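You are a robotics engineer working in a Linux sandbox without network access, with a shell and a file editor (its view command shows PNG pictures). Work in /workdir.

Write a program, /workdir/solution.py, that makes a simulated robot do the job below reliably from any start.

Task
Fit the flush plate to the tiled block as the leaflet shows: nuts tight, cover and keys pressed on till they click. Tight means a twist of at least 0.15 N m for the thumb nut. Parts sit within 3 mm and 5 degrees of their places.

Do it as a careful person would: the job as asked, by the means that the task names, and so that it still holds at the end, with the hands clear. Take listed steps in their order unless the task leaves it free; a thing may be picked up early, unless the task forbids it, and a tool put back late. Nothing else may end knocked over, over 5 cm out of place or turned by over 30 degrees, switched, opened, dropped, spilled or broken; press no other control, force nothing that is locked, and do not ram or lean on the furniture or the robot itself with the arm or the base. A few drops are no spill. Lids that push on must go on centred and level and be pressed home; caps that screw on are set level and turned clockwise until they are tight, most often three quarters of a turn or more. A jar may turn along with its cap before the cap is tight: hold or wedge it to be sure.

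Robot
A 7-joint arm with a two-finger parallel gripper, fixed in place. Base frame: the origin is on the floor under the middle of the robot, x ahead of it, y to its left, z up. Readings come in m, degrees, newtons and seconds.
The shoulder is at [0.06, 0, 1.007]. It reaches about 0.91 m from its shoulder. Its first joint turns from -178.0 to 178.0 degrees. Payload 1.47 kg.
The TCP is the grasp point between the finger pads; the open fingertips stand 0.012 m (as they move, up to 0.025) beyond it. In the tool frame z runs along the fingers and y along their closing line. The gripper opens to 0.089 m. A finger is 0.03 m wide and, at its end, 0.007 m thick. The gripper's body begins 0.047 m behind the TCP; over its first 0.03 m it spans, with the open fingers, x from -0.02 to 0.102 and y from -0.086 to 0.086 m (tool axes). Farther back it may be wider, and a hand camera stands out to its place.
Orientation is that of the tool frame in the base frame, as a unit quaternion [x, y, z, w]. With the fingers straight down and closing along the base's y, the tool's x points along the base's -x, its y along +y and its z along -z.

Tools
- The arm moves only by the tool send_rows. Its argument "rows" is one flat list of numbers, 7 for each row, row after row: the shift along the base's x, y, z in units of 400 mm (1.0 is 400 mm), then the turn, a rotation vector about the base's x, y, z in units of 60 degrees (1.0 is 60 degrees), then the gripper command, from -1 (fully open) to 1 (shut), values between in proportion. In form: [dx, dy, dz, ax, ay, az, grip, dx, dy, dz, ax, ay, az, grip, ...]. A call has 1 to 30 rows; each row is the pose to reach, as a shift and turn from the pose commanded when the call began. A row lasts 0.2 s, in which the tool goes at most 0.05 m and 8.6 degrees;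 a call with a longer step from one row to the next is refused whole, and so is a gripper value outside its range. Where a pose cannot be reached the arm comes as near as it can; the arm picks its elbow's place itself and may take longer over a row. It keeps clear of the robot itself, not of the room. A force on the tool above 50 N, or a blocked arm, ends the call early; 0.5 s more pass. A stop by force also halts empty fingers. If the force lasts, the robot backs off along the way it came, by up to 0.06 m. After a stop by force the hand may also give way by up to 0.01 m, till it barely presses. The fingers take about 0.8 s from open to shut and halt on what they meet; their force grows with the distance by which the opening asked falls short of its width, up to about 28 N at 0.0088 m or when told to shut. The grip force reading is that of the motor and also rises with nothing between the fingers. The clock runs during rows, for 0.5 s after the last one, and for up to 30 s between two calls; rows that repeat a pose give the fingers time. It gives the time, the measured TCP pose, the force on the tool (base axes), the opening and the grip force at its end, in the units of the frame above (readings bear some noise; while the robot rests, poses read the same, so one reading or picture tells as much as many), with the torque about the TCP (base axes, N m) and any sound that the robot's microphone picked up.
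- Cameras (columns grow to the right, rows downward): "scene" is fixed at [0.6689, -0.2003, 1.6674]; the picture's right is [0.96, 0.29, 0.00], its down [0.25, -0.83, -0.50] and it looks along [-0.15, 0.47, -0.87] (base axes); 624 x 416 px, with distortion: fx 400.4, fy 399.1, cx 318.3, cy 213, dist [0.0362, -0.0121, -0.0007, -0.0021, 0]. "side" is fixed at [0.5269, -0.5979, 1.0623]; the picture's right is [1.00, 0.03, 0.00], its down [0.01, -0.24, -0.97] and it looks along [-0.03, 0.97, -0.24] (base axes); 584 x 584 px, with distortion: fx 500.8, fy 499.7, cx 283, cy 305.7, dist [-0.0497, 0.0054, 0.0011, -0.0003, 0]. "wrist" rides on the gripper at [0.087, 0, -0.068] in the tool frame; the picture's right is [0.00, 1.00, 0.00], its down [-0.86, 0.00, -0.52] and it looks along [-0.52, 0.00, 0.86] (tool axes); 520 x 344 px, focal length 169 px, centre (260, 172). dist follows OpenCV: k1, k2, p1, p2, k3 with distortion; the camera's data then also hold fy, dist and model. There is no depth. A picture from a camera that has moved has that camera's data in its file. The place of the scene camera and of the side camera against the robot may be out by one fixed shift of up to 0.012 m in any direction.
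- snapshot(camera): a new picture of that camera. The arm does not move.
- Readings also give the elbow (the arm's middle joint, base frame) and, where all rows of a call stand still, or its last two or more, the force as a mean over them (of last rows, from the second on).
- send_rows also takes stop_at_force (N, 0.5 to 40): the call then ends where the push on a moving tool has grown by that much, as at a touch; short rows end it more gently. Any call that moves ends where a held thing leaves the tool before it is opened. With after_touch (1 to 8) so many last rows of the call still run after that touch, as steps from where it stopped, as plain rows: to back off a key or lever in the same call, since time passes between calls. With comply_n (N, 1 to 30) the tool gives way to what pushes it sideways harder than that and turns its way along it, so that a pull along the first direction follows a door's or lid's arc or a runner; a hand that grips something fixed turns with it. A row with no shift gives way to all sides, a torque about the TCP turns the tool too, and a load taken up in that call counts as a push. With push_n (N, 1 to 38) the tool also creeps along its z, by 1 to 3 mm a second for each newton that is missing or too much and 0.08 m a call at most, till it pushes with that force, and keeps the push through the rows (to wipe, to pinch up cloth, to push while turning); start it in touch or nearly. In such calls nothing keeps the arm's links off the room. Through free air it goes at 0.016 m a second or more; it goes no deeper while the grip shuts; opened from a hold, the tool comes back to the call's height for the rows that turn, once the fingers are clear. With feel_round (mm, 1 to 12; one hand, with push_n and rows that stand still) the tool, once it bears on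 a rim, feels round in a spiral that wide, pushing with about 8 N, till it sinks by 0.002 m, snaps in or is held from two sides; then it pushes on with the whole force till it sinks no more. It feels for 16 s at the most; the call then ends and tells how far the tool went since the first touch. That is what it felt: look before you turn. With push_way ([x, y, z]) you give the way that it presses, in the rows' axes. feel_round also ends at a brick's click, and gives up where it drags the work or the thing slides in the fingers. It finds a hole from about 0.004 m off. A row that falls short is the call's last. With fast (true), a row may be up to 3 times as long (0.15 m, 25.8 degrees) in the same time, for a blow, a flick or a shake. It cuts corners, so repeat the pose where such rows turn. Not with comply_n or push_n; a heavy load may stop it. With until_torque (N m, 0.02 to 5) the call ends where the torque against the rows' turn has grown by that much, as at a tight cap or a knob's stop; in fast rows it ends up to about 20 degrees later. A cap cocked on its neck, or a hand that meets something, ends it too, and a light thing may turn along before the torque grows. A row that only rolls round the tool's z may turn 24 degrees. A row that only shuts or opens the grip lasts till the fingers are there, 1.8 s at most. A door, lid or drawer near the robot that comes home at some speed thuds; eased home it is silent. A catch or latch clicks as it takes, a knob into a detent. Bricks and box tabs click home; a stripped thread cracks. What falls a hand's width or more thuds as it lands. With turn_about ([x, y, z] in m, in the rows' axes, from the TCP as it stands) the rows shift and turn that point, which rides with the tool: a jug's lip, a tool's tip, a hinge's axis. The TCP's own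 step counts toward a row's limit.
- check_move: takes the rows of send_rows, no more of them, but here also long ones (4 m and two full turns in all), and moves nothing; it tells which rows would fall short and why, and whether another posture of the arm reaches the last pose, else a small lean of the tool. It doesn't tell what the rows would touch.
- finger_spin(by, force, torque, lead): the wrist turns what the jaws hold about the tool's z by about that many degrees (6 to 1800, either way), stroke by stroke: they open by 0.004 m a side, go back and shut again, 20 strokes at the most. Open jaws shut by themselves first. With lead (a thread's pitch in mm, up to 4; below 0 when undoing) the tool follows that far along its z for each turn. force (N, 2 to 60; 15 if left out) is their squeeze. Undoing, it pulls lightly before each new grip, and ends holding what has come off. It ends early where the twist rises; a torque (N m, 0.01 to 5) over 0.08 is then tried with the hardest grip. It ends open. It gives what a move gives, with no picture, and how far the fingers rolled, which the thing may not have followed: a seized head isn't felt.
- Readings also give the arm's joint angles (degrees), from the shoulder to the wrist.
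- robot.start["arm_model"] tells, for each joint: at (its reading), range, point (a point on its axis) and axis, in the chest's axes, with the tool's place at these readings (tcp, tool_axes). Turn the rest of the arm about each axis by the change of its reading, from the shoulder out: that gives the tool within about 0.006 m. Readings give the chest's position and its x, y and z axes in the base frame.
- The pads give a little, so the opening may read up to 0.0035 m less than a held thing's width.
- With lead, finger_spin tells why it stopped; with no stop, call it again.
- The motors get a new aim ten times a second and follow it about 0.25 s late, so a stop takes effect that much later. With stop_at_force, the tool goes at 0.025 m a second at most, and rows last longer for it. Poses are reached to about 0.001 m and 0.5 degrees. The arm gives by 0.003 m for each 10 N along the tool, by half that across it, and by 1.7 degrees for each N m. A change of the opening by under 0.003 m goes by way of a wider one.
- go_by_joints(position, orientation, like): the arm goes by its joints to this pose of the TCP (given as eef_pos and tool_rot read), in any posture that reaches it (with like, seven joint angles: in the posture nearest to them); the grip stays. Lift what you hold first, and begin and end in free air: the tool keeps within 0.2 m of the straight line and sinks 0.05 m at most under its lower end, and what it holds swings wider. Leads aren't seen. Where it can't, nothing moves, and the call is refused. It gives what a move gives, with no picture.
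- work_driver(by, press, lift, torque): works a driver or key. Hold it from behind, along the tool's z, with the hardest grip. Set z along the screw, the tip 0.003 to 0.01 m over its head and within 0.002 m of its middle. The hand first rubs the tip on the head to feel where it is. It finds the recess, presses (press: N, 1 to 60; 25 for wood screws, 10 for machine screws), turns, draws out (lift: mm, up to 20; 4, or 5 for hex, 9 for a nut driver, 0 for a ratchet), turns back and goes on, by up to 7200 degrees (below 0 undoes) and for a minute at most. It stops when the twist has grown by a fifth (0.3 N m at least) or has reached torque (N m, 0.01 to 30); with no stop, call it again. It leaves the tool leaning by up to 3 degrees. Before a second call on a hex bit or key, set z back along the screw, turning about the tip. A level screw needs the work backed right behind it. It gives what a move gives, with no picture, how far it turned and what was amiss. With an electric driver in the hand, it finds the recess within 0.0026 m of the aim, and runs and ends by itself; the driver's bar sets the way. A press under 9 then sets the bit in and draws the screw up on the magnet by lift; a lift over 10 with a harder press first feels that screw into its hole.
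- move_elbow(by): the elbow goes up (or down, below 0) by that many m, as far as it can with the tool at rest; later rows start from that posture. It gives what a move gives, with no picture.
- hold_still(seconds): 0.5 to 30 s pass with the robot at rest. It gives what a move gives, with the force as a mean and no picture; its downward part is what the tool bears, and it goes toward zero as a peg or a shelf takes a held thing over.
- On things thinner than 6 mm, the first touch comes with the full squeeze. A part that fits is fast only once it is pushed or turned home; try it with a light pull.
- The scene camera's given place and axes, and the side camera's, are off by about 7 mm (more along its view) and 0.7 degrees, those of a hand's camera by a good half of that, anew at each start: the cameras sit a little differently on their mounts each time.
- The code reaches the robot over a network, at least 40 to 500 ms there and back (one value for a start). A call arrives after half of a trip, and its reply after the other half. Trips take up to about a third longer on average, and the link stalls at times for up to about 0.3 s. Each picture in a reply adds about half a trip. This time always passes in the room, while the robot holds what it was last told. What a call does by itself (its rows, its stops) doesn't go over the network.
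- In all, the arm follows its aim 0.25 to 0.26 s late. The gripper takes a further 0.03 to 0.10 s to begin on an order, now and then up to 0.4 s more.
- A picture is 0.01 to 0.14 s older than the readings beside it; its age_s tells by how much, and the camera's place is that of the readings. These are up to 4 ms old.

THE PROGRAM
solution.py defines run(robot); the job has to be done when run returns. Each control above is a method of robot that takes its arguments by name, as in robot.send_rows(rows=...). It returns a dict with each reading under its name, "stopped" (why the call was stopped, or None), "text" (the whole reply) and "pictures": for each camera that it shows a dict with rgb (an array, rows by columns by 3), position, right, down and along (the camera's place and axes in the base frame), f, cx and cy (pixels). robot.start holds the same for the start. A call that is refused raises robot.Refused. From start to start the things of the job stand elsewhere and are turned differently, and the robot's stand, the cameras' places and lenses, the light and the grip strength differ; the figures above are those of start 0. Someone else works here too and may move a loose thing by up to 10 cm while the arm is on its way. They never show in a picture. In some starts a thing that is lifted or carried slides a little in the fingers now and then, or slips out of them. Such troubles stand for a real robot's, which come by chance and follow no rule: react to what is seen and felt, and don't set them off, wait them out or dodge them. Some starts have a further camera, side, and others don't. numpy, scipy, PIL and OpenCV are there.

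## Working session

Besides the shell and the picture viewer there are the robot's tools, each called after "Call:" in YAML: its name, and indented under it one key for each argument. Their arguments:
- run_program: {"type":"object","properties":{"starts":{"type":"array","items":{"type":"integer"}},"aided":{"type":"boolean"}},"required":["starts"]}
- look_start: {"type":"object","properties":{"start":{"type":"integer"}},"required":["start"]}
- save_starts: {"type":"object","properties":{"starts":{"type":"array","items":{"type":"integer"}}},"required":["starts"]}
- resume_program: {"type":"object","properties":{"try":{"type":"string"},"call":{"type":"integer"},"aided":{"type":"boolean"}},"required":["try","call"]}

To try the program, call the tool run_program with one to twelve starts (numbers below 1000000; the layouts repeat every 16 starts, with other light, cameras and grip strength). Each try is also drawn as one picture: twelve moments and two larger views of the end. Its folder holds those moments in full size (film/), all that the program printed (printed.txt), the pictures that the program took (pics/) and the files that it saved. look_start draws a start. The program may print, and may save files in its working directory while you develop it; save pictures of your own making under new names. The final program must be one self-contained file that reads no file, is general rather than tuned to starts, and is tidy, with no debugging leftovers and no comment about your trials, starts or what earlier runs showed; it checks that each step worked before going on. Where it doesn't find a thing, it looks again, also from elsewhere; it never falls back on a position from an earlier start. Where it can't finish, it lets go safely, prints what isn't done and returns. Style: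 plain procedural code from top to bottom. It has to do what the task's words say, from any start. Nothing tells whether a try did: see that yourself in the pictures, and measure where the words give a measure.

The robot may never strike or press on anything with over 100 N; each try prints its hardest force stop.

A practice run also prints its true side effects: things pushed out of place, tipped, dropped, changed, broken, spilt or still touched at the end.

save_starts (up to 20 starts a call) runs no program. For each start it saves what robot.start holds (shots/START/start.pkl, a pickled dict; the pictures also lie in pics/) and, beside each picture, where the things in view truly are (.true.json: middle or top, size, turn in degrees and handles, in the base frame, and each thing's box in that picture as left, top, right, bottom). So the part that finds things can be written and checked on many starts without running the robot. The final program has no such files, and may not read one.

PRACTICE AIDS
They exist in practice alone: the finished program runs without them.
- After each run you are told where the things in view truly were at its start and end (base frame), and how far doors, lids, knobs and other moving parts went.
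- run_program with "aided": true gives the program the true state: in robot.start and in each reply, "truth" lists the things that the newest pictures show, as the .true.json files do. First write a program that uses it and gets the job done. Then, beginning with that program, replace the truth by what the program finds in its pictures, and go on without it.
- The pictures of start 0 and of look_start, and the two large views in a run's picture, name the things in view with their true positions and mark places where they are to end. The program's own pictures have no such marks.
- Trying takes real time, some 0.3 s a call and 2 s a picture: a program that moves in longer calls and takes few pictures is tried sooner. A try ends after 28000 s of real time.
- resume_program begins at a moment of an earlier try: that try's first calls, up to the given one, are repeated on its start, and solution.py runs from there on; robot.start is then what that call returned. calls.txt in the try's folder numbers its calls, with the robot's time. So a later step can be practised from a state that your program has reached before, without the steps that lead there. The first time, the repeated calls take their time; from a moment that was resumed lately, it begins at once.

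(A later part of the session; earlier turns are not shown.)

View /workdir/runs/002_start6/pics/000_wrist.png

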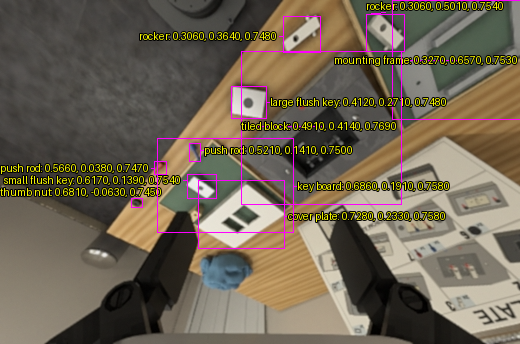

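```bash
cd /workdir; python3 -c "
import json,numpy as np,pickle,cv2
seen={}
for s in range(16):
    T={}
    for c in ['scene','side','wrist']:
        for t in json.load(open(f'shots/{s}/pics/000_{c}.true.json'))['things']:
            T[(t['name'],tuple(t['centre']))]=t
            if t['name'] not in seen: seen[t['name']]=1; print(s,t)
    cv=[t for t in T.values() if t['name']=='cover plate'][0]
    d=pickle.load(open(f'shots/{s}/start.pkl','rb'))
    g=cv2.cvtColor(d['pictures']['wrist']['rgb'],cv2.COLOR_RGB2GRAY)
    print(s,'cover',cv['centre'],cv['yaw'],[ (t['name'][:5],t['centre'],t['yaw']) for t in T.values() if t['name'] in('tiled block','flush plate leaflet')],'sharp %.0f mean %.0f'%(cv2.Laplacian(cv2.GaussianBlur(g,(0,0),.7),cv2.CV_32F).var(),g.mean()), [ (t['name'][:8],t['tilt']) for t in T.values() if t['tilt'] not in (0,91)])
"
```

```text
0 {'name': 'rocker', 'centre': [0.312, 0.517, 0.754], 'size': [0.03, 0.059, 0.016], 'yaw': -143.0, 'tilt': 0, 'foot_top_z': [0.746, 0.762], 'box': [272, 124, 285, 143]}
0 {'name': 'push rod', 'centre': [0.778, 0.007, 0.747], 'size': [0.014, 0.014, 0.042], 'yaw': -49.0, 'tilt': 91, 'foot_top_z': [0.739, 0.755], 'box': [388, 348, 406, 360]}
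0 {'name': 'guide plate', 'centre': [0.177, 0.606, 0.754], 'size': [0.134, 0.102, 0.016], 'yaw': -48.0, 'tilt': 0, 'foot_top_z': [0.746, 0.762], 'box': [224, 85, 270, 124]}
0 {'name': 'mounting frame', 'centre': [0.322, 0.659, 0.753], 'size': [0.211, 0.136, 0.015], 'yaw': -48.0, 'tilt': 0, 'foot_top_z': [0.746, 0.761], 'box': [263, 74, 330, 133]}
0 {'name': 'thumb nut', 'centre': [0.839, 0.133, 0.745], 'size': [0.024, 0.024, 0.011], 'yaw': -125.0, 'tilt': 0, 'foot_top_z': [0.74, 0.751], 'box': [429, 302, 441, 313]}
0 {'name': 'cover plate', 'centre': [0.728, 0.233, 0.758], 'size': [0.22, 0.145, 0.024], 'yaw': -45.0, 'tilt': 0, 'foot_top_z': [0.746, 0.77], 'box': [350, 206, 449, 307]}
0 {'name': 'large flush key', 'centre': [0.413, 0.263, 0.748], 'size': [0.051, 0.064, 0.016], 'yaw': -126.0, 'tilt': 0, 'foot_top_z': [0.74, 0.756], 'box': [273, 200, 296, 229]}
0 {'name': 'small flush key', 'centre': [0.664, 0.067, 0.754], 'size': [0.037, 0.064, 0.016], 'yaw': 81.0, 'tilt': 0, 'foot_top_z': [0.746, 0.762], 'box': [339, 297, 371, 325]}
0 {'name': 'key board', 'centre': [0.686, 0.191, 0.758], 'size': [0.27, 0.285, 0.036], 'yaw': -45.0, 'tilt': 0, 'foot_top_z': [0.74, 0.776], 'box': [299, 202, 457, 345]}
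0 cover [0.728, 0.233, 0.758] -45.0 [] sharp 154 mean 130 []
1 {'name': 'rocker board', 'centre': [0.476, 0.185, 0.744], 'size': [0.27, 0.285, 0.009], 'yaw': -88.0, 'tilt': 0, 'foot_top_z': [0.74, 0.749], 'box': [153, 88, 294, 178]}
1 {'name': 'tiled block', 'centre': [0.49, -0.105, 0.769], 'size': [0.26, 0.194, 0.059], 'yaw': -90.0, 'tilt': 0, 'foot_top_z': [0.74, 0.799], 'box': [227, 129, 354, 233]}
1 cover [0.53, -0.4, 0.758] -90.0 [('tiled', [0.49, -0.105, 0.769], -90.0)] sharp 78 mean 131 []
2 cover [0.693, 0.269, 0.758] -45.0 [] sharp 52 mean 127 []
3 cover [0.728, 0.233, 0.758] -45.0 [] sharp 70 mean 100 []
4 cover [0.764, 0.127, 0.758] -45.0 [('tiled', [0.527, 0.308, 0.769], -45.0)] sharp 35 mean 126 []
5 {'name': 'flush plate leaflet', 'centre': [0.639, 0.553, 0.873], 'size': [0.42, 0.193, 0.265], 'yaw': -52.0, 'tilt': 0, 'foot_top_z': [0.74, 1.005], 'box': [344, 39, 496, 203]}
5 cover [0.654, 0.159, 0.758] -46.0 [('tiled', [0.421, 0.343, 0.769], -45.0), ('flush', [0.639, 0.553, 0.873], -52.0)] sharp 94 mean 120 []
6 cover [0.728, 0.233, 0.758] -45.0 [('tiled', [0.491, 0.414, 0.769], -45.0)] sharp 57 mean 104 [('push rod', 100)]
7 cover [0.728, 0.163, 0.758] -45.0 [('tiled', [0.491, 0.343, 0.769], -45.0)] sharp 80 mean 122 []
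8 cover [0.575, -0.151, 0.758] -90.0 [('tiled', [0.54, 0.145, 0.769], -90.0)] sharp 92 mean 137 []
9 cover [0.764, 0.198, 0.758] -45.0 [] sharp 86 mean 122 []
10 cover [0.693, 0.127, 0.758] -45.0 [('tiled', [0.456, 0.308, 0.769], -45.0)] sharp 72 mean 131 []
11 cover [0.658, 0.163, 0.758] -45.0 [('tiled', [0.421, 0.343, 0.769], -45.0)] sharp 195 mean 124 []
12 cover [0.693, 0.198, 0.758] -45.0 [] sharp 48 mean 125 [('push rod', 87)]
13 cover [0.764, 0.198, 0.758] -45.0 [('tiled', [0.527, 0.378, 0.769], -45.0)] sharp 105 mean 124 [('push rod', 104)]
14 cover [0.53, -0.5, 0.758] -90.0 [('tiled', [0.49, -0.205, 0.769], -90.0), ('flush', [0.79, -0.228, 0.873], -83.0)] sharp 54 mean 149 []
15 cover [0.702, 0.133, 0.758] -46.0 [] sharp 140 mean 159 []
```

```bash
mkdir -p /workdir/dev && cd /workdir/dev && cat > xlib.py <<'EOF'
import numpy as np, pickle, cv2, os
from scipy.spatial.transform import Rotation as Rot
S={}
def note(r):
    S['r']=r; return r
def init(robot):
    S['robot']=robot; S['r']=robot.start; S['n']=0; S['g']=-1.0; S['shots']=[]
def pose():
    r=S['r']; return np.array(r['eef_pos'],float), Rot.from_quat(r['tool_rot']).as_matrix()
def Rz(a): return Rot.from_euler('z',a,degrees=True).as_matrix()
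def Ry(a): return Rot.from_euler('y',a,degrees=True).as_matrix()
def Rx(a): return Rot.from_euler('x',a,degrees=True).as_matrix()
def down(yaw,pitch=0,roll=0):
    # tool x at heading yaw; pitch>0 tips the fingers toward tool +x
    return Rz(yaw)@np.diag([1.,-1,-1])@Ry(pitch)@Rx(roll)
def gcmd(w): return float(np.clip(1-2*w/0.089,-1,1))
def move(p,R=None,g=None,step=0.04,astep=8,hold=0,**kw):
    robot=S['robot']
    if g is not None: S['g']=g
    p0,R0=pose()
    if R is None: R=R0
    d=np.array(p)-p0; rv=Rot.from_matrix(R@R0.T).as_rotvec(degrees=True)
    n=max(1,int(np.ceil(max(np.linalg.norm(d)/step,np.linalg.norm(rv)/astep))))
    k=0
    while k<n:
        m=min(30-hold,n-k); rows=[]
        for i in range(1,m+1): rows+=list(d*i/n/0.4)+list(rv*i/n/60)+[S['g']]
        rows+=rows[-7:]*hold
        r=note(robot.send_rows(rows=[float(x) for x in rows],**kw)); k+=m
        if r['stopped']: print('STOP',r['stopped']); break
    return r
def grip(g,n=4):
    S['g']=g
    return note(S['robot'].send_rows(rows=[0,0,0,0,0,0,g]*n))
def goj(p,R,like=None):
    kw={} if like is None else dict(like=like)
    return note(S['robot'].go_by_joints(position=[float(x) for x in p],orientation=Rot.from_matrix(R).as_quat().tolist(),**kw))
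def snap(tag,cam='wrist'):
    r=S['robot'].snapshot(camera=cam)
    pic=r['pictures'][cam]
    S['shots'].append(dict(tag=tag,pic=pic,pos=S['r']['eef_pos'],rot=S['r']['tool_rot'],j=S['r']['joint angles'],w=S['r']['width'],truth=r.get('truth')))
    pickle.dump(S['shots'],open('shots.pkl','wb'))
    return r
def say(t=''):
    r=S['r']; print(t,r['time_s'],r['eef_pos'],r['tool_rot'],'F',r['force'],'T',r['torque'],'w',r['width'],r['grasp_force'],'J',r['joint angles'],r['stopped'])
CAMP=np.array([0.087,0,-0.068])
def campose(c,R): return np.array(c)-R@CAMP
def lookat(target,dist,yaw,pitch=0,roll=0):
    R=down(yaw,pitch,roll); a=R@np.array([-0.5177,0,0.8555])
    return campose(np.array(target)-dist*a,R),R
EOF
cat > x1.py <<'EOF'
def run(robot):
    init(robot)
    print(os.getcwd(), os.listdir('.'), os.path.exists('/workdir/dev'))
    B=np.array([0.491,0.414,0.0]); RB=Rz(-45)
    def b(x,y,z): return B+RB@np.array([x,y,z])
    r=move(pose()[0]+[0,0,0.02]); print(r['text']); print(r.keys(), r['pictures'].keys())
    # leaflet: camera toward robot
    yaw=-45-90+12
    p,R=lookat(b(0,0.28,0.88),0.30,yaw,-20)
    move(p,R); say('leaf'); r=snap('leaf'); print(r['text'],r.keys())
    for x in (-0.12,0,0.12):
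        for z,y in ((0.93,0.31),(0.85,0.26)):
            p,R=lookat(b(x,y+(-0.1*x),z),0.19,yaw,-20)
            move(p,R); say('leaf'); snap('leaf')
    move(b(0,0,1.0),down(yaw)); say()
    snap('blk')
    p,R=lookat(b(0,0,0.79),0.2,yaw,30); move(p,R); say(); snap('blk')
    p,R=lookat(b(0,0,0.79),0.15,yaw,30); move(p,R); say(); snap('blk')
    p,R=lookat(b(0,0,0.79),0.15,yaw,0); move(p,R); say(); snap('blk')
    move(b(0,0,0.95),down(-45)); say()
    p,R=lookat(b(0,0,0.79),0.15,-45,0); move(p,R); say(); snap('blk')
    snap('sc','scene')
EOF
cat xlib.py x1.py > ../solution.py
```

```text
(no output)
```

Call:
run_program:
  starts: [0]
  aided: true

```text
start 0: the program ran to its end; ended at 18 s after 27 calls; force stops 0; side effects: none; picture: runs/003_start0/film.png
truly, at the start (base frame, m): rocker middle [0.312, 0.517, 0.754], turned -143.0 degrees; push rod middle [0.778, 0.007, 0.747], turned -49.0 degrees; rocker middle [0.314, 0.367, 0.748], turned -150.0 degrees; push rod middle [0.7, -0.053, 0.747], turned -172.0 degrees; guide plate middle [0.177, 0.606, 0.754], turned -48.0 degrees; mounting frame middle [0.322, 0.659, 0.753], turned -48.0 degrees; thumb nut middle [0.839, 0.133, 0.745], turned -125.0 degrees; thumb nut middle [0.478, 0.161, 0.745], turned -78.0 degrees; cover plate middle [0.728, 0.233, 0.758], turned -45.0 degrees; large flush key middle [0.413, 0.263, 0.748], turned -126.0 degrees; small flush key middle [0.664, 0.067, 0.754], turned 81.0 degrees; key board middle [0.686, 0.191, 0.758], turned -45.0 degrees
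truly, at the end (base frame, m): rocker middle [0.312, 0.517, 0.754], turned -143.0 degrees; push rod middle [0.778, 0.007, 0.747], turned -49.0 degrees; rocker middle [0.314, 0.367, 0.748], turned -150.0 degrees; push rod middle [0.7, -0.053, 0.747], turned -172.0 degrees; guide plate middle [0.177, 0.606, 0.754], turned -48.0 degrees; mounting frame middle [0.322, 0.659, 0.753], turned -48.0 degrees; thumb nut middle [0.839, 0.133, 0.745], turned -125.0 degrees; thumb nut middle [0.478, 0.161, 0.745], turned -78.0 degrees; cover plate middle [0.728, 0.233, 0.758], turned -45.0 degrees; large flush key middle [0.413, 0.263, 0.748], turned -126.0 degrees; small flush key middle [0.664, 0.067, 0.754], turned 81.0 degrees; tiled block middle [0.491, 0.414, 0.769], turned -45.0 degrees; flush plate leaflet middle [0.676, 0.655, 0.873], turned -48.0 degrees; rocker board middle [0.276, 0.618, 0.744], turned -48.0 degrees; key board middle [0.686, 0.191, 0.758], turned -45.0 degrees; teal mailer front wall middle [0.518, 0.497, 0.483], turned to 0.0 degrees (shut 90.0, open 0.0)
truly, parts that move: teal mailer front wall turns from 90 (shut) to 0 (open) degrees: 0 at the start, 0 to 0 on the way, 0 at the end
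'eef_pos', 'tool_rot', 'force', 'torque', 'width', 'grasp_force', 'joint angles', 'elbow', "joints allow a turn about the tool's z of", 'chest position', 'chest axes', 'truth', 'pictures']) dict_keys([])
leaf 4.0 [0.5918, 0.4237, 1.0404] [-0.393, 0.908, 0.07, 0.129] F [0.3, -1.5, -1.0] T [0.02, 0.01, -0.03] w 0.0888 0.1 J [175.2, -57.9, -93.1, 67.5, -62.6, 82.8, -162.6] None
taken dict_keys(['stopped', 'text', 'taken', 'truth', 'pictures'])
leaf 5.0 [0.5916, 0.4235, 1.0405] [-0.393, 0.908, 0.07, 0.129] F [0.6, -0.3, -0.6] T [0.03, -0.03, 0.03] w 0.0888 0.1 J [175.1, -57.8, -93.1, 67.5, -62.5, 82.8, -162.5] None
leaf 6.0 [0.592, 0.425, 1.0397] [-0.392, 0.908, 0.07, 0.129] F [-0.1, 0.3, 0.4] T [0.02, 0.01, 0.02] w 0.0888 0.0 J [175.5, -57.9, -93.3, 67.1, -62.6, 82.8, -162.5] None
leaf 7.0 [0.5933, 0.4243, 1.0397] [-0.393, 0.908, 0.07, 0.129] F [-0.1, -0.2, -0.4] T [0.0, 0.01, 0.02] w 0.0888 0.0 J [175.6, -58.0, -93.4, 66.9, -62.6, 82.9, -162.7] None
leaf 8.0 [0.594, 0.4257, 1.0384] [-0.393, 0.908, 0.07, 0.129] F [-0.4, 0.1, 0.0] T [0.0, 0.02, -0.01] w 0.0888 0.0 J [175.9, -58.1, -93.5, 66.6, -62.8, 82.8, -162.8] None
leaf 8.9 [0.5951, 0.4249, 1.0392] [-0.393, 0.907, 0.072, 0.132] F [0.0, -0.2, 0.2] T [0.03, 0.03, -0.01] w 0.0888 0.0 J [175.3, -58.2, -93.3, 67.2, -62.9, 82.2, -162.7] None
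leaf 9.9 [0.5956, 0.4252, 1.0387] [-0.393, 0.907, 0.072, 0.133] F [1.0, -0.3, 0.1] T [0.01, 0.0, 0.01] w 0.0888 0.1 J [175.5, -59.7, -91.2, 66.8, -65.2, 83.5, -162.3] None
 11.1 [0.5667, 0.4231, 1.0262] [-0.416, 0.902, 0.055, 0.097] F [0.0, -0.1, 0.1] T [-0.03, -0.03, 0.0] w 0.0888 0.0 J [175.0, -57.3, -93.3, 70.2, -60.7, 85.3, -163.1] None
 12.1 [0.567, 0.4222, 1.0256] [-0.416, 0.903, 0.051, 0.097] F [-0.3, -0.8, 0.0] T [-0.04, -0.03, 0.01] w 0.0888 0.0 J [175.3, -57.2, -93.6, 70.0, -60.9, 85.6, -163.1] None
 13.1 [0.5665, 0.4222, 1.0246] [-0.415, 0.903, 0.052, 0.093] F [0.0, -0.3, 0.0] T [0.0, 0.0, 0.0] w 0.0888 0.0 J [175.5, -57.4, -93.7, 69.6, -60.6, 86.0, -163.2] None
 14.8 [0.4967, 0.4206, 0.8507] [-0.479, 0.878, 0.0, 0.001] F [-0.7, -0.1, 0.1] T [-0.01, -0.01, 0.0] w 0.0888 0.0 J [174.8, -65.8, -101.2, 86.8, -65.0, 81.0, -159.9] None
 16.3 [0.4944, 0.418, 0.8743] [-0.62, 0.785, 0.002, 0.002] F [0.8, -0.1, -0.2] T [0.03, 0.02, -0.02] w 0.0888 0.1 J [175.2, -87.4, -75.7, 85.5, -88.6, 104.2, -175.4] None
 17.1 [0.4931, 0.418, 0.8744] [-0.623, 0.783, 0.0, 0.001] F [-0.7, 0.0, -0.9] T [0.02, 0.01, 0.01] w 0.0888 0.1 J [175.2, -87.3, -75.8, 85.7, -88.5, 104.3, -175.6] None
```

```bash
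cd /workdir/dev && head -c 1500 ../runs/003_start0/printed.txt; ls ../runs/003_start0 ../runs/003_start0/pics; cat ../runs/003_start0/calls.txt | head -5 | cut -c1-300; cat > x1.py <<'EOF'
def run(robot):
    init(robot)
    B=np.array([0.491,0.414,0.0]); RB=Rz(-45)
    def b(x,y,z): return B+RB@np.array([x,y,z])
    yaw=45
    r=goj(b(0,-0.1,1.05),down(yaw),like=[45,0,0,100,0,80,0]); say('goj')
    p,R=lookat(b(0,0.29,0.88),0.27,yaw-3,70)
    move(p,R); say('leaf'); r=snap('leaf')
    for x,z,y in ((-0.11,0.94,0.315),(0,0.94,0.315),(0.11,0.94,0.315),(0.11,0.87,0.275),(0,0.87,0.275),(-0.11,0.87,0.275)):
        p,R=lookat(b(x,y-0.05*x,z),0.17,yaw-3,70)
        move(p,R); say('leaf'); snap('leaf')
    move(b(0,0,1.0),down(yaw)); say()
    snap('blk')
    for d,pi in ((0.2,31),(0.14,31),(0.15,0)):
        p,R=lookat(b(0,0,0.79),d,yaw,pi); move(p,R); say(); snap('blk')
    for y2 in (135,-45):
        move(b(0,0,0.95),down(yaw));move(b(0,0,0.95),down(y2)); say()
        p,R=lookat(b(0,0,0.79),0.15,y2,0); move(p,R); say(); snap('blk')
    snap('sc','scene')
EOF
cat xlib.py x1.py > ../solution.py
```

```text
/workdir/runs/003_start0 ['.link', 'solution.py', 'printed.txt', 'pics'] True
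time_s: 0.8
eef_pos: [0.4614, 0.0397, 1.0822]
tool_rot: [0.0, 1.0, 0.0, 0.001]
force: [0.6, -0.2, -0.2]
torque: [-0.04, -0.03, 0.02]
width: 0.0888
grasp_force: 0.1
joint angles: [79.0, -32.1, -55.3, 111.9, -25.9, 87.9, -150.8]
elbow: [0.0781, -0.1354, 1.2712]
joints allow a turn about the tool's z of: [350.0, -60.0]
chest position: [0.0, -0.0001, 1.007]
chest axes: [[1.0, 0.0, 0.0], [0.0, 1.0, 0.0], [0.0, 0.0, 1.0]]
dict_keys(['stopped', 'text', 'time_s', 'eef_pos', 'tool_rot', 'force', 'torque', 'width', 'grasp_force', 'joint angles', 'elbow', "joints allow a turn about the tool's z of", 'chest position', 'chest axes', 'truth', 'pictures']) dict_keys([])
leaf 4.0 [0.5918, 0.4237, 1.0404] [-0.393, 0.908, 0.07, 0.129] F [0.3, -1.5, -1.0] T [0.02, 0.01, -0.03] w 0.0888 0.1 J [175.2, -57.9, -93.1, 67.5, -62.6, 82.8, -162.6] None
taken dict_keys(['stopped', 'text', 'taken', 'truth', 'pictures'])
leaf 5.0 [0.5916, 0.4235, 1.0405] [-0.393, 0.908, 0.07, 0.129] F [0.6, -0.3, -0.6] T [0.03, -0.03, 0.03] w 0.0888 0.1 J [175.1, -57.8, -93.1, 67.5, -62.5, 82.8, -162.5] None
leaf 6.0 [0.592, 0.425, 1.0397] [-0.392, 0.908, 0.07, 0.129] F [-0.1, 0.3, 0.4] T [0.02, 0.01, 0.02] w 0.0888 0.0 J [175.5, -57.9, -93.3, 67.1, -62.6, 82.8, -162.5] None
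leaf 7.0 [0.5933, 0.4243, 1.0397] [-0.393, 0.908, 0.07, 0.129] F [-0.1, -0.2, -0.4] T [0.0, 0.01, 0.02] w 0.0888 0.0 J [175.6, -58.0, -93.4, 66.9, -62.6, 82.9, -162.7] None
../runs/003_start0:
calls.txt
film
film.png
pics
printed.txt
shots.pkl
solution.py

../runs/003_start0/pics:
000_scene.json
000_scene.png
000_side.json
000_side.png
000_wrist.json
000_wrist.png
003_wrist.json
003_wrist.png
006_wrist.json
006_wrist.png
008_wrist.json
008_wrist.png
010_wrist.json
010_wrist.png
012_wrist.json
012_wrist.png
014_wrist.json
014_wrist.png
016_wrist.json
016_wrist.png
019_wrist.json
019_wrist.png
021_wrist.json
021_wrist.png
023_wrist.json
023_wrist.png
025_wrist.json
025_wrist.png
029_wrist.json
029_wrist.png
030_scene.json
030_scene.png
1 0.8 s send_rows
2 4.0 s send_rows
3 4.1 s snapshot
4 5.0 s send_rows
5 5.1 s snapshot
```

Call:
run_program:
  starts: [0]
  aided: true

```text
start 0: the program ran to its end; ended at 39 s after 32 calls; force stops 0; side effects: none; picture: runs/004_start0/film.png
truly, at the start (base frame, m): rocker middle [0.312, 0.517, 0.754], turned -143.0 degrees; push rod middle [0.778, 0.007, 0.747], turned -49.0 degrees; rocker middle [0.314, 0.367, 0.748], turned -150.0 degrees; push rod middle [0.7, -0.053, 0.747], turned -172.0 degrees; guide plate middle [0.177, 0.606, 0.754], turned -48.0 degrees; mounting frame middle [0.322, 0.659, 0.753], turned -48.0 degrees; thumb nut middle [0.839, 0.133, 0.745], turned -125.0 degrees; thumb nut middle [0.478, 0.161, 0.745], turned -78.0 degrees; cover plate middle [0.728, 0.233, 0.758], turned -45.0 degrees; large flush key middle [0.413, 0.263, 0.748], turned -126.0 degrees; small flush key middle [0.664, 0.067, 0.754], turned 81.0 degrees; key board middle [0.686, 0.191, 0.758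], turned -45.0 degrees
truly, at the end (base frame, m): rocker middle [0.312, 0.517, 0.754], turned -143.0 degrees; push rod middle [0.778, 0.007, 0.747], turned -49.0 degrees; rocker middle [0.314, 0.367, 0.748], turned -150.0 degrees; push rod middle [0.7, -0.053, 0.747], turned -172.0 degrees; guide plate middle [0.177, 0.606, 0.754], turned -48.0 degrees; mounting frame middle [0.322, 0.659, 0.753], turned -48.0 degrees; thumb nut middle [0.839, 0.133, 0.745], turned -125.0 degrees; thumb nut middle [0.478, 0.161, 0.745], turned -78.0 degrees; cover plate middle [0.728, 0.233, 0.758], turned -45.0 degrees; large flush key middle [0.413, 0.263, 0.748], turned -126.0 degrees; small flush key middle [0.664, 0.067, 0.754], turned 81.0 degrees; tiled block middle [0.491, 0.414, 0.769], turned -45.0 degrees; flush plate leaflet middle [0.676, 0.655, 0.873], turned -48.0 degrees; rocker board middle [0.276, 0.618, 0.744], turned -48.0 degrees; key board middle [0.686, 0.191, 0.758], turned -45.0 degrees; teal mailer front wall middle [0.518, 0.497, 0.483], turned to 0.0 degrees (shut 90.0, open 0.0)
truly, parts that move: teal mailer right front ear turns from 90 (shut) to 0 (open) degrees: -0 at the start, -0 to -0 on the way, -0 at the end; teal mailer front wall turns from 90 (shut) to 0 (open) degrees: 0 at the start, 0 to 0 on the way, 0 at the end; teal mailer left front ear turns from 90 (shut) to 0 (open) degrees: -0 at the start, -0 to -0 on the way, -0 at the end
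.5955, 0.5285, 0.9852] [0.764, 0.295, 0.536, -0.204] F [0.2, 0.3, -0.4] T [0.02, -0.01, 0.01] w 0.0888 0.1 J [53.2, 36.7, -9.6, 104.0, 2.6, -30.0, 4.0] None
leaf 8.0 [0.5854, 0.6689, 0.9678] [0.766, 0.291, 0.535, -0.206] F [-0.5, 0.1, -0.4] T [-0.03, 0.0, 0.0] w 0.0888 0.0 J [70.7, 60.5, -26.5, 68.8, 23.9, -13.2, 3.5] None
leaf 10.1 [0.6597, 0.5892, 0.9669] [0.764, 0.295, 0.535, -0.207] F [-0.5, -0.1, -0.3] T [-0.01, 0.04, 0.03] w 0.0888 0.1 J [48.6, 54.3, -4.8, 74.9, 6.2, -19.0, -0.9] None
leaf 11.7 [0.7356, 0.5056, 0.9673] [0.765, 0.293, 0.536, -0.204] F [-0.6, -0.8, 0.1] T [0.01, 0.01, 0.06] w 0.0888 0.1 J [27.4, 55.7, 12.5, 73.2, -10.7, -17.6, -2.1] None
leaf 13.8 [0.7057, 0.4793, 0.8954] [0.765, 0.293, 0.536, -0.204] F [-0.9, -0.1, -0.3] T [0.01, 0.03, 0.02] w 0.0888 0.0 J [26.9, 56.7, 10.7, 85.1, -10.5, -30.5, -2.5] None
leaf 15.4 [0.6303, 0.5631, 0.8981] [0.765, 0.295, 0.534, -0.208] F [0.0, 1.3, -0.3] T [-0.01, 0.0, -0.04] w 0.0888 0.0 J [45.1, 55.2, 2.4, 86.2, 8.7, -31.7, -7.7] None
leaf 16.9 [0.5581, 0.6373, 0.9019] [0.764, 0.293, 0.536, -0.207] F [-0.9, 0.5, -0.4] T [0.01, -0.05, -0.07] w 0.0888 0.0 J [63.6, 58.0, -7.9, 80.5, 29.3, -29.1, -13.6] None
 20.2 [0.4922, 0.4156, 0.9957] [0.923, 0.385, 0.002, 0.002] F [0.2, -0.3, -0.8] T [0.0, -0.04, -0.03] w 0.0888 0.0 J [72.4, 30.2, -39.6, 78.1, 18.8, 78.3, -12.3] None
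 22.6 [0.461, 0.3862, 0.8865] [0.891, 0.369, 0.243, -0.103] F [-0.4, 0.0, -0.3] T [0.0, 0.0, 0.0] w 0.0888 0.0 J [78.3, 11.3, -31.6, 132.5, 30.4, 8.3, -25.1] None
 23.8 [0.4652, 0.3881, 0.8291] [0.889, 0.37, 0.248, -0.104] F [1.1, -0.6, -0.1] T [0.0, 0.0, -0.01] w 0.0888 0.0 J [60.0, 19.5, -9.6, 129.9, 50.6, -0.3, -43.9] None
 25.5 [0.4841, 0.4048, 0.8509] [0.925, 0.381, 0.002, 0.004] F [0.0, 0.5, 0.1] T [-0.01, 0.01, -0.01] w 0.0888 0.1 J [74.3, 34.8, -37.2, 96.3, 23.7, 57.1, -15.8] None
 30.1 [0.4909, 0.4151, 0.9486] [0.381, 0.925, 0.0, 0.001] F [0.4, 0.3, 0.2] T [-0.02, 0.0, -0.01] w 0.0888 0.0 J [62.0, 27.5, -23.3, 85.4, 11.1, 69.3, -98.0] None
 31.4 [0.4992, 0.4098, 0.8493] [0.384, 0.924, -0.002, 0.001] F [-0.2, -0.7, 0.0] T [0.02, 0.01, 0.0] w 0.0888 0.1 J [61.3, 34.1, -22.7, 92.3, 14.8, 56.8, -100.9] None
 37.6 [0.4897, 0.4131, 0.9482] [0.923, -0.385, -0.002, -0.001] F [0.4, -0.3, -0.8] T [0.03, -0.01, 0.03] w 0.0888 0.0 J [84.3, 37.6, -56.4, 84.6, 32.0, 74.9, 70.2] None
 39.0 [0.481, 0.4196, 0.851] [0.926, -0.379, 0.0, -0.001] F [0.0, 0.3, 0.5] T [0.0, 0.0, -0.02] w 0.0888 0.2 J [84.9, 43.2, -52.2, 92.8, 37.5, 62.9, 67.0] None
```

```bash
cd /workdir/dev && cat > v.py <<'EOF'
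import pickle,cv2,numpy as np,sys
def load(run): return pickle.load(open(f'/workdir/runs/{run}/shots.pkl','rb'))
def bgr(s): return np.ascontiguousarray(s['pic']['rgb'][:,:,::-1])
def up(im,k): return cv2.resize(im,None,fx=k,fy=k,interpolation=cv2.INTER_CUBIC)
def grid(ims,n):
    h=max(i.shape[0] for i in ims); w=max(i.shape[1] for i in ims)
    ims=[cv2.copyMakeBorder(i,0,h-i.shape[0],0,w-i.shape[1],cv2.BORDER_CONSTANT) for i in ims]
    while len(ims)%n: ims.append(np.zeros_like(ims[0]))
    return np.vstack([np.hstack(ims[i:i+n]) for i in range(0,len(ims),n)])
def proj(pic,P):
    d=np.asarray(P,float)-pic['position']; z=d@pic['along']
    x=d@pic['right']/z; y=d@pic['down']/z
    if 'dist' in pic:
        k1,k2,p1,p2,k3=pic['dist']; r2=x*x+y*y; g=1+k1*r2+k2*r2*r2+k3*r2**3
        x,y=x*g+2*p1*x*y+p2*(r2+2*x*x), y*g+p1*(r2+2*y*y)+2*p2*x*y
    return np.stack([pic['cx']+pic['f']*x,pic['cy']+pic.get('fy',pic['f'])*y],-1)
def rect(pic,O,ex,ey,xr,yr,res):
    xs=np.arange(xr[0],xr[1],res); ys=np.arange(yr[1],yr[0],-res)
    P=np.asarray(O)+xs[None,:,None]*np.asarray(ex)+ys[:,None,None]*np.asarray(ey)
    uv=proj(pic,P).astype(np.float32)
    return cv2.remap(np.ascontiguousarray(pic['rgb'][:,:,::-1]),uv[...,0],uv[...,1],cv2.INTER_CUBIC)
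EOF
python3 -c "
from v import *
S=load('004_start0')
cv2.imwrite('/tmp/a.png',up(bgr(S[0]),2.5))
cv2.imwrite('/tmp/b.png',grid([up(bgr(s)[60:260,130:390],2.5) for s in S[1:4]+S[6:3:-1]],3))
"
```

```text
(no output)
```

View /tmp/a.png

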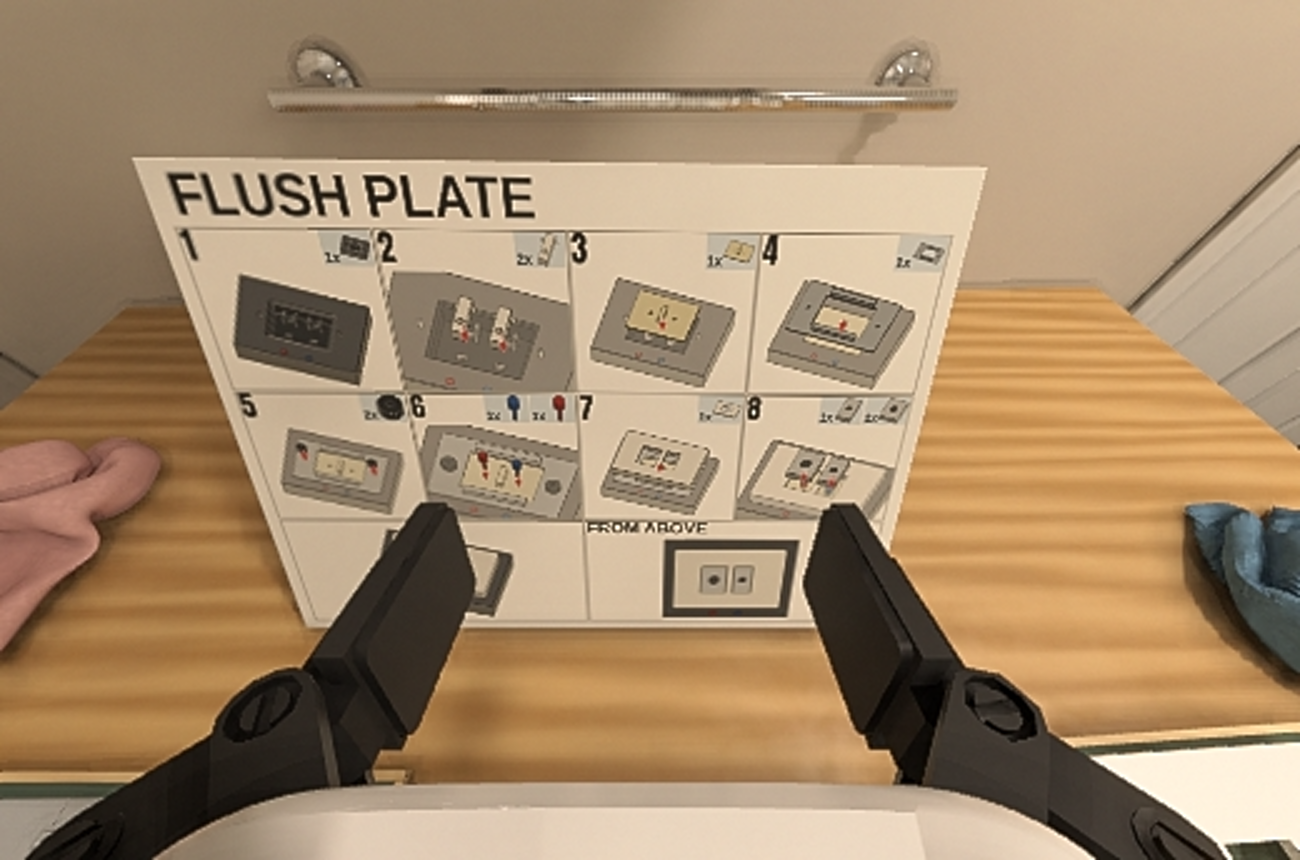

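View /tmp/b.png

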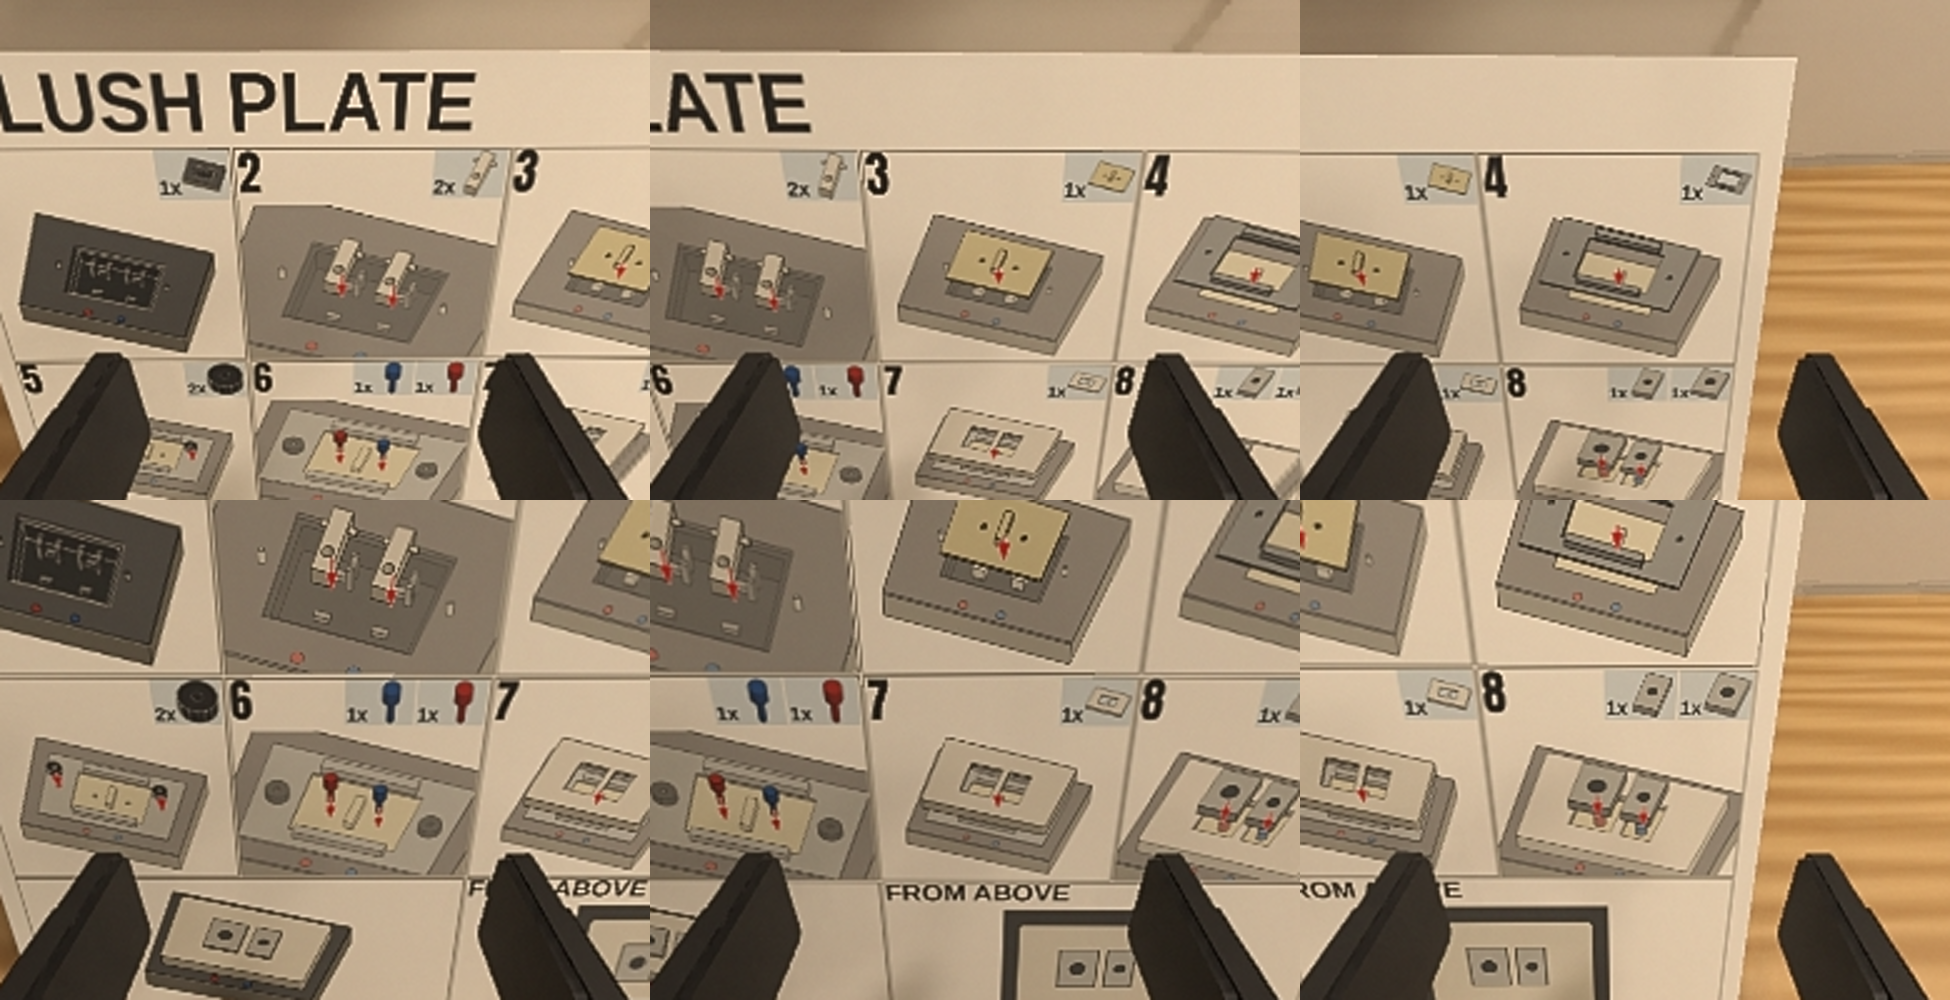

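```bash
cd /workdir/dev && python3 -c "
from v import *
S=load('004_start0')
def gam(i): return (255*(i/255.)**0.6).astype(np.uint8)
cv2.imwrite('/tmp/a.png',grid([up(gam(bgr(s))[50:290,110:410],3) for s in S[9:13]],2))
"
```

```text
(no output)
```

View /tmp/a.png

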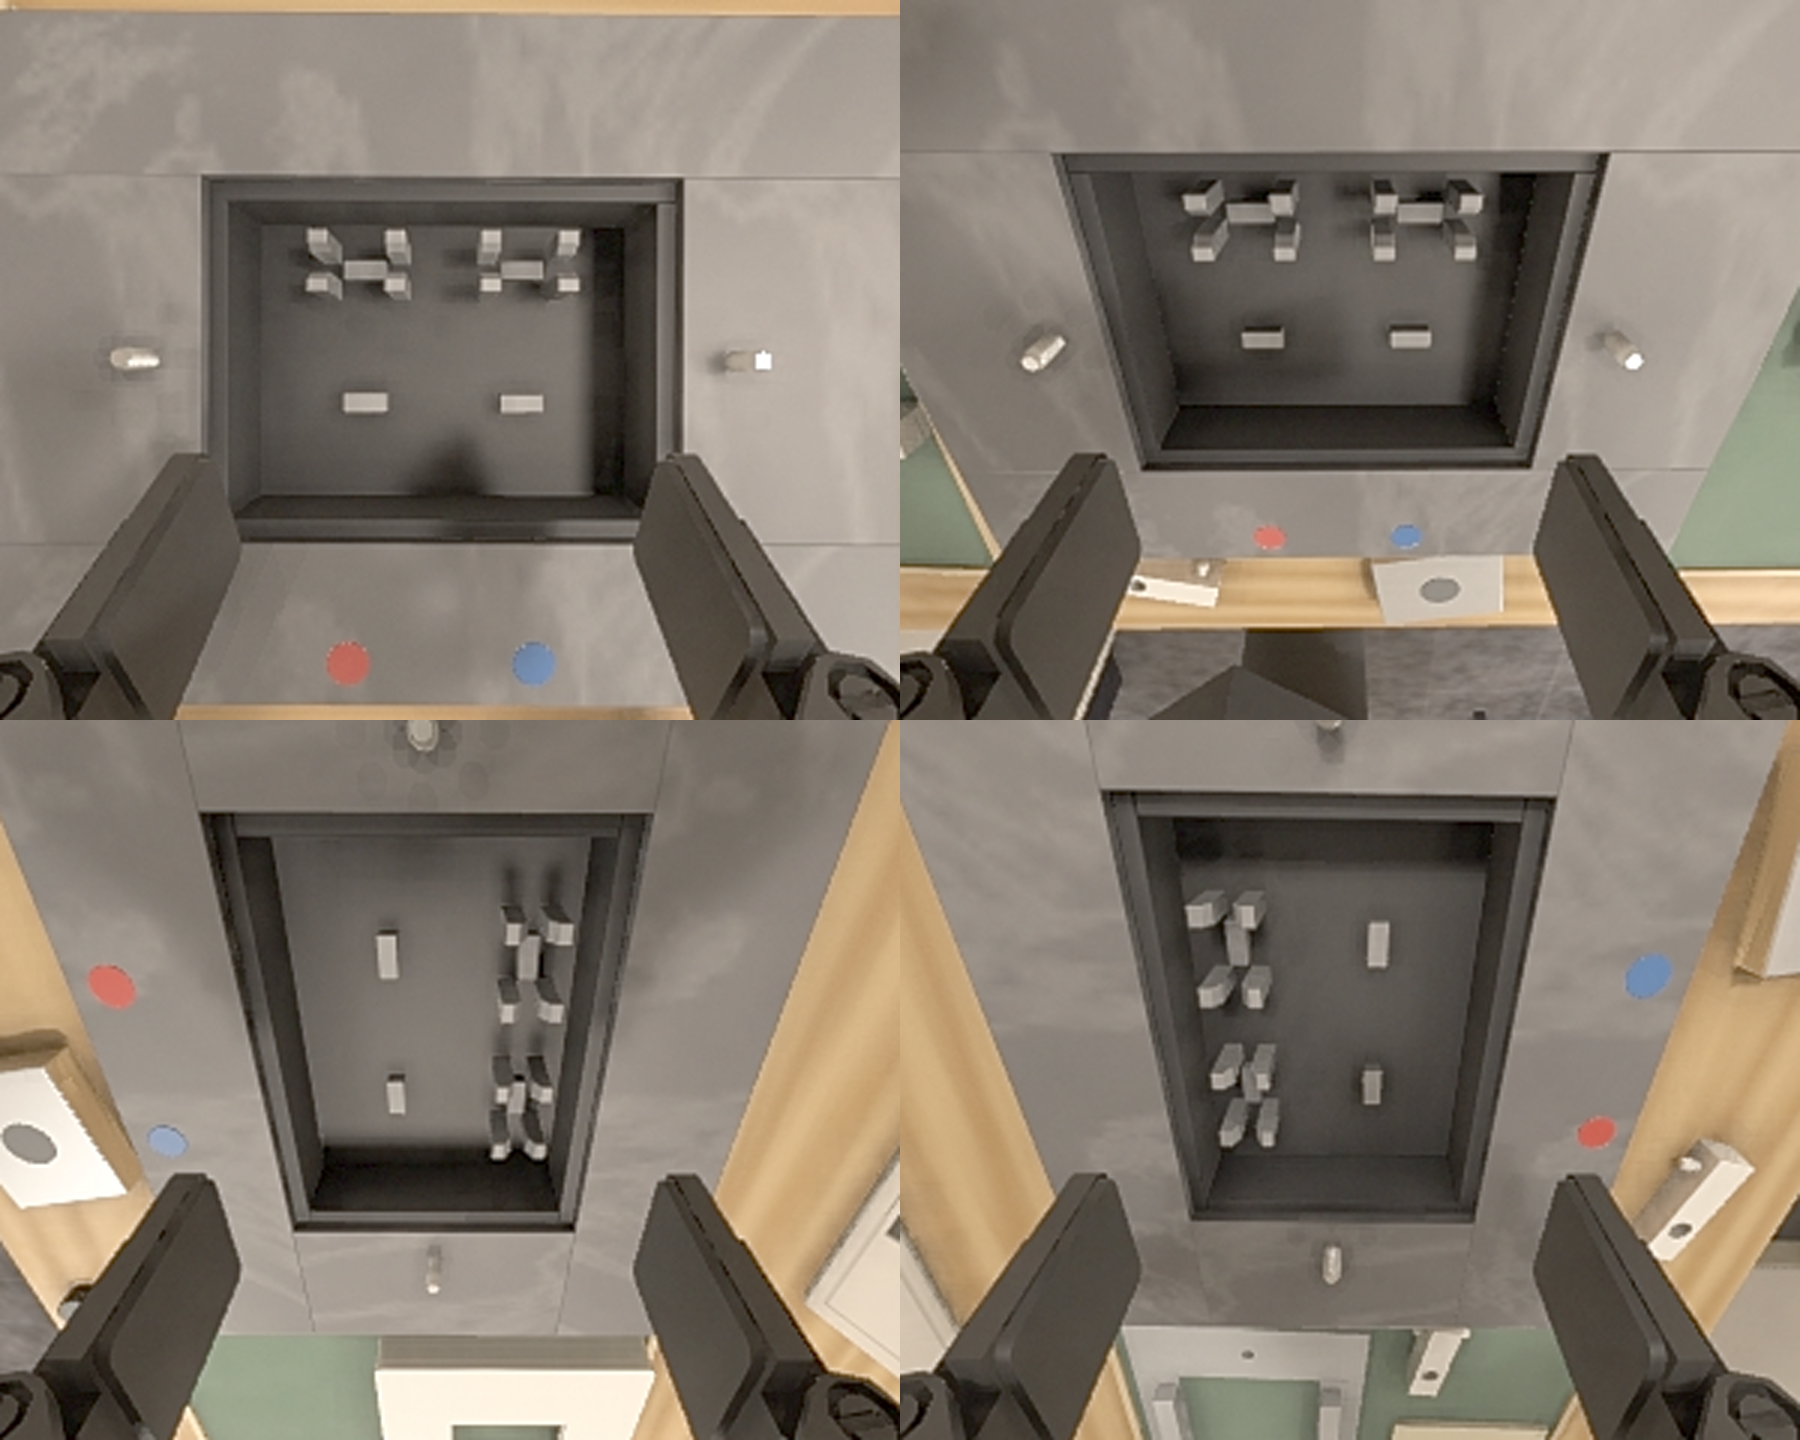

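```bash
cd /workdir/dev && cat > x1.py <<'EOF'
def run(robot):
    init(robot)
    T=robot.start['truth']
    B=np.array([0.491,0.414,0.0]); RB=Rz(-45)
    def b(x,y,z): return B+RB@np.array([x,y,z])
    r=goj(b(0,-0.1,1.05),down(45),like=[45,0,0,100,0,80,0])
    items=[('guide',[0.177,0.606,0.755],0.15),('frame',[0.322,0.659,0.755],0.17),('rocker',[0.314,0.367,0.75],0.135),('lkey',[0.413,0.263,0.75],0.135),('nut',[0.478,0.161,0.745],0.135),('skey',[0.664,0.067,0.755],0.14),('rod',[0.7,-0.053,0.747],0.135),('holder',[0.735,0.095,0.77],0.14),('cover',[0.728,0.233,0.765],0.17)]
    for name,c,d in items:
        for yaw,pi in ((45,31),(45,-10),(135,-10),(-45,-10)):
            p,R=lookat(c,d,yaw,pi)
            p[2]=max(p[2],0.80)
            q=pose()[0].copy(); q[2]=0.88
            move(q); move([p[0],p[1],0.88],R); move(p,R); snap(name)
        say(name)
    move(pose()[0]+[0,0,0.1])
EOF
cat xlib.py x1.py > ../solution.py
```

```text
(no output)
```

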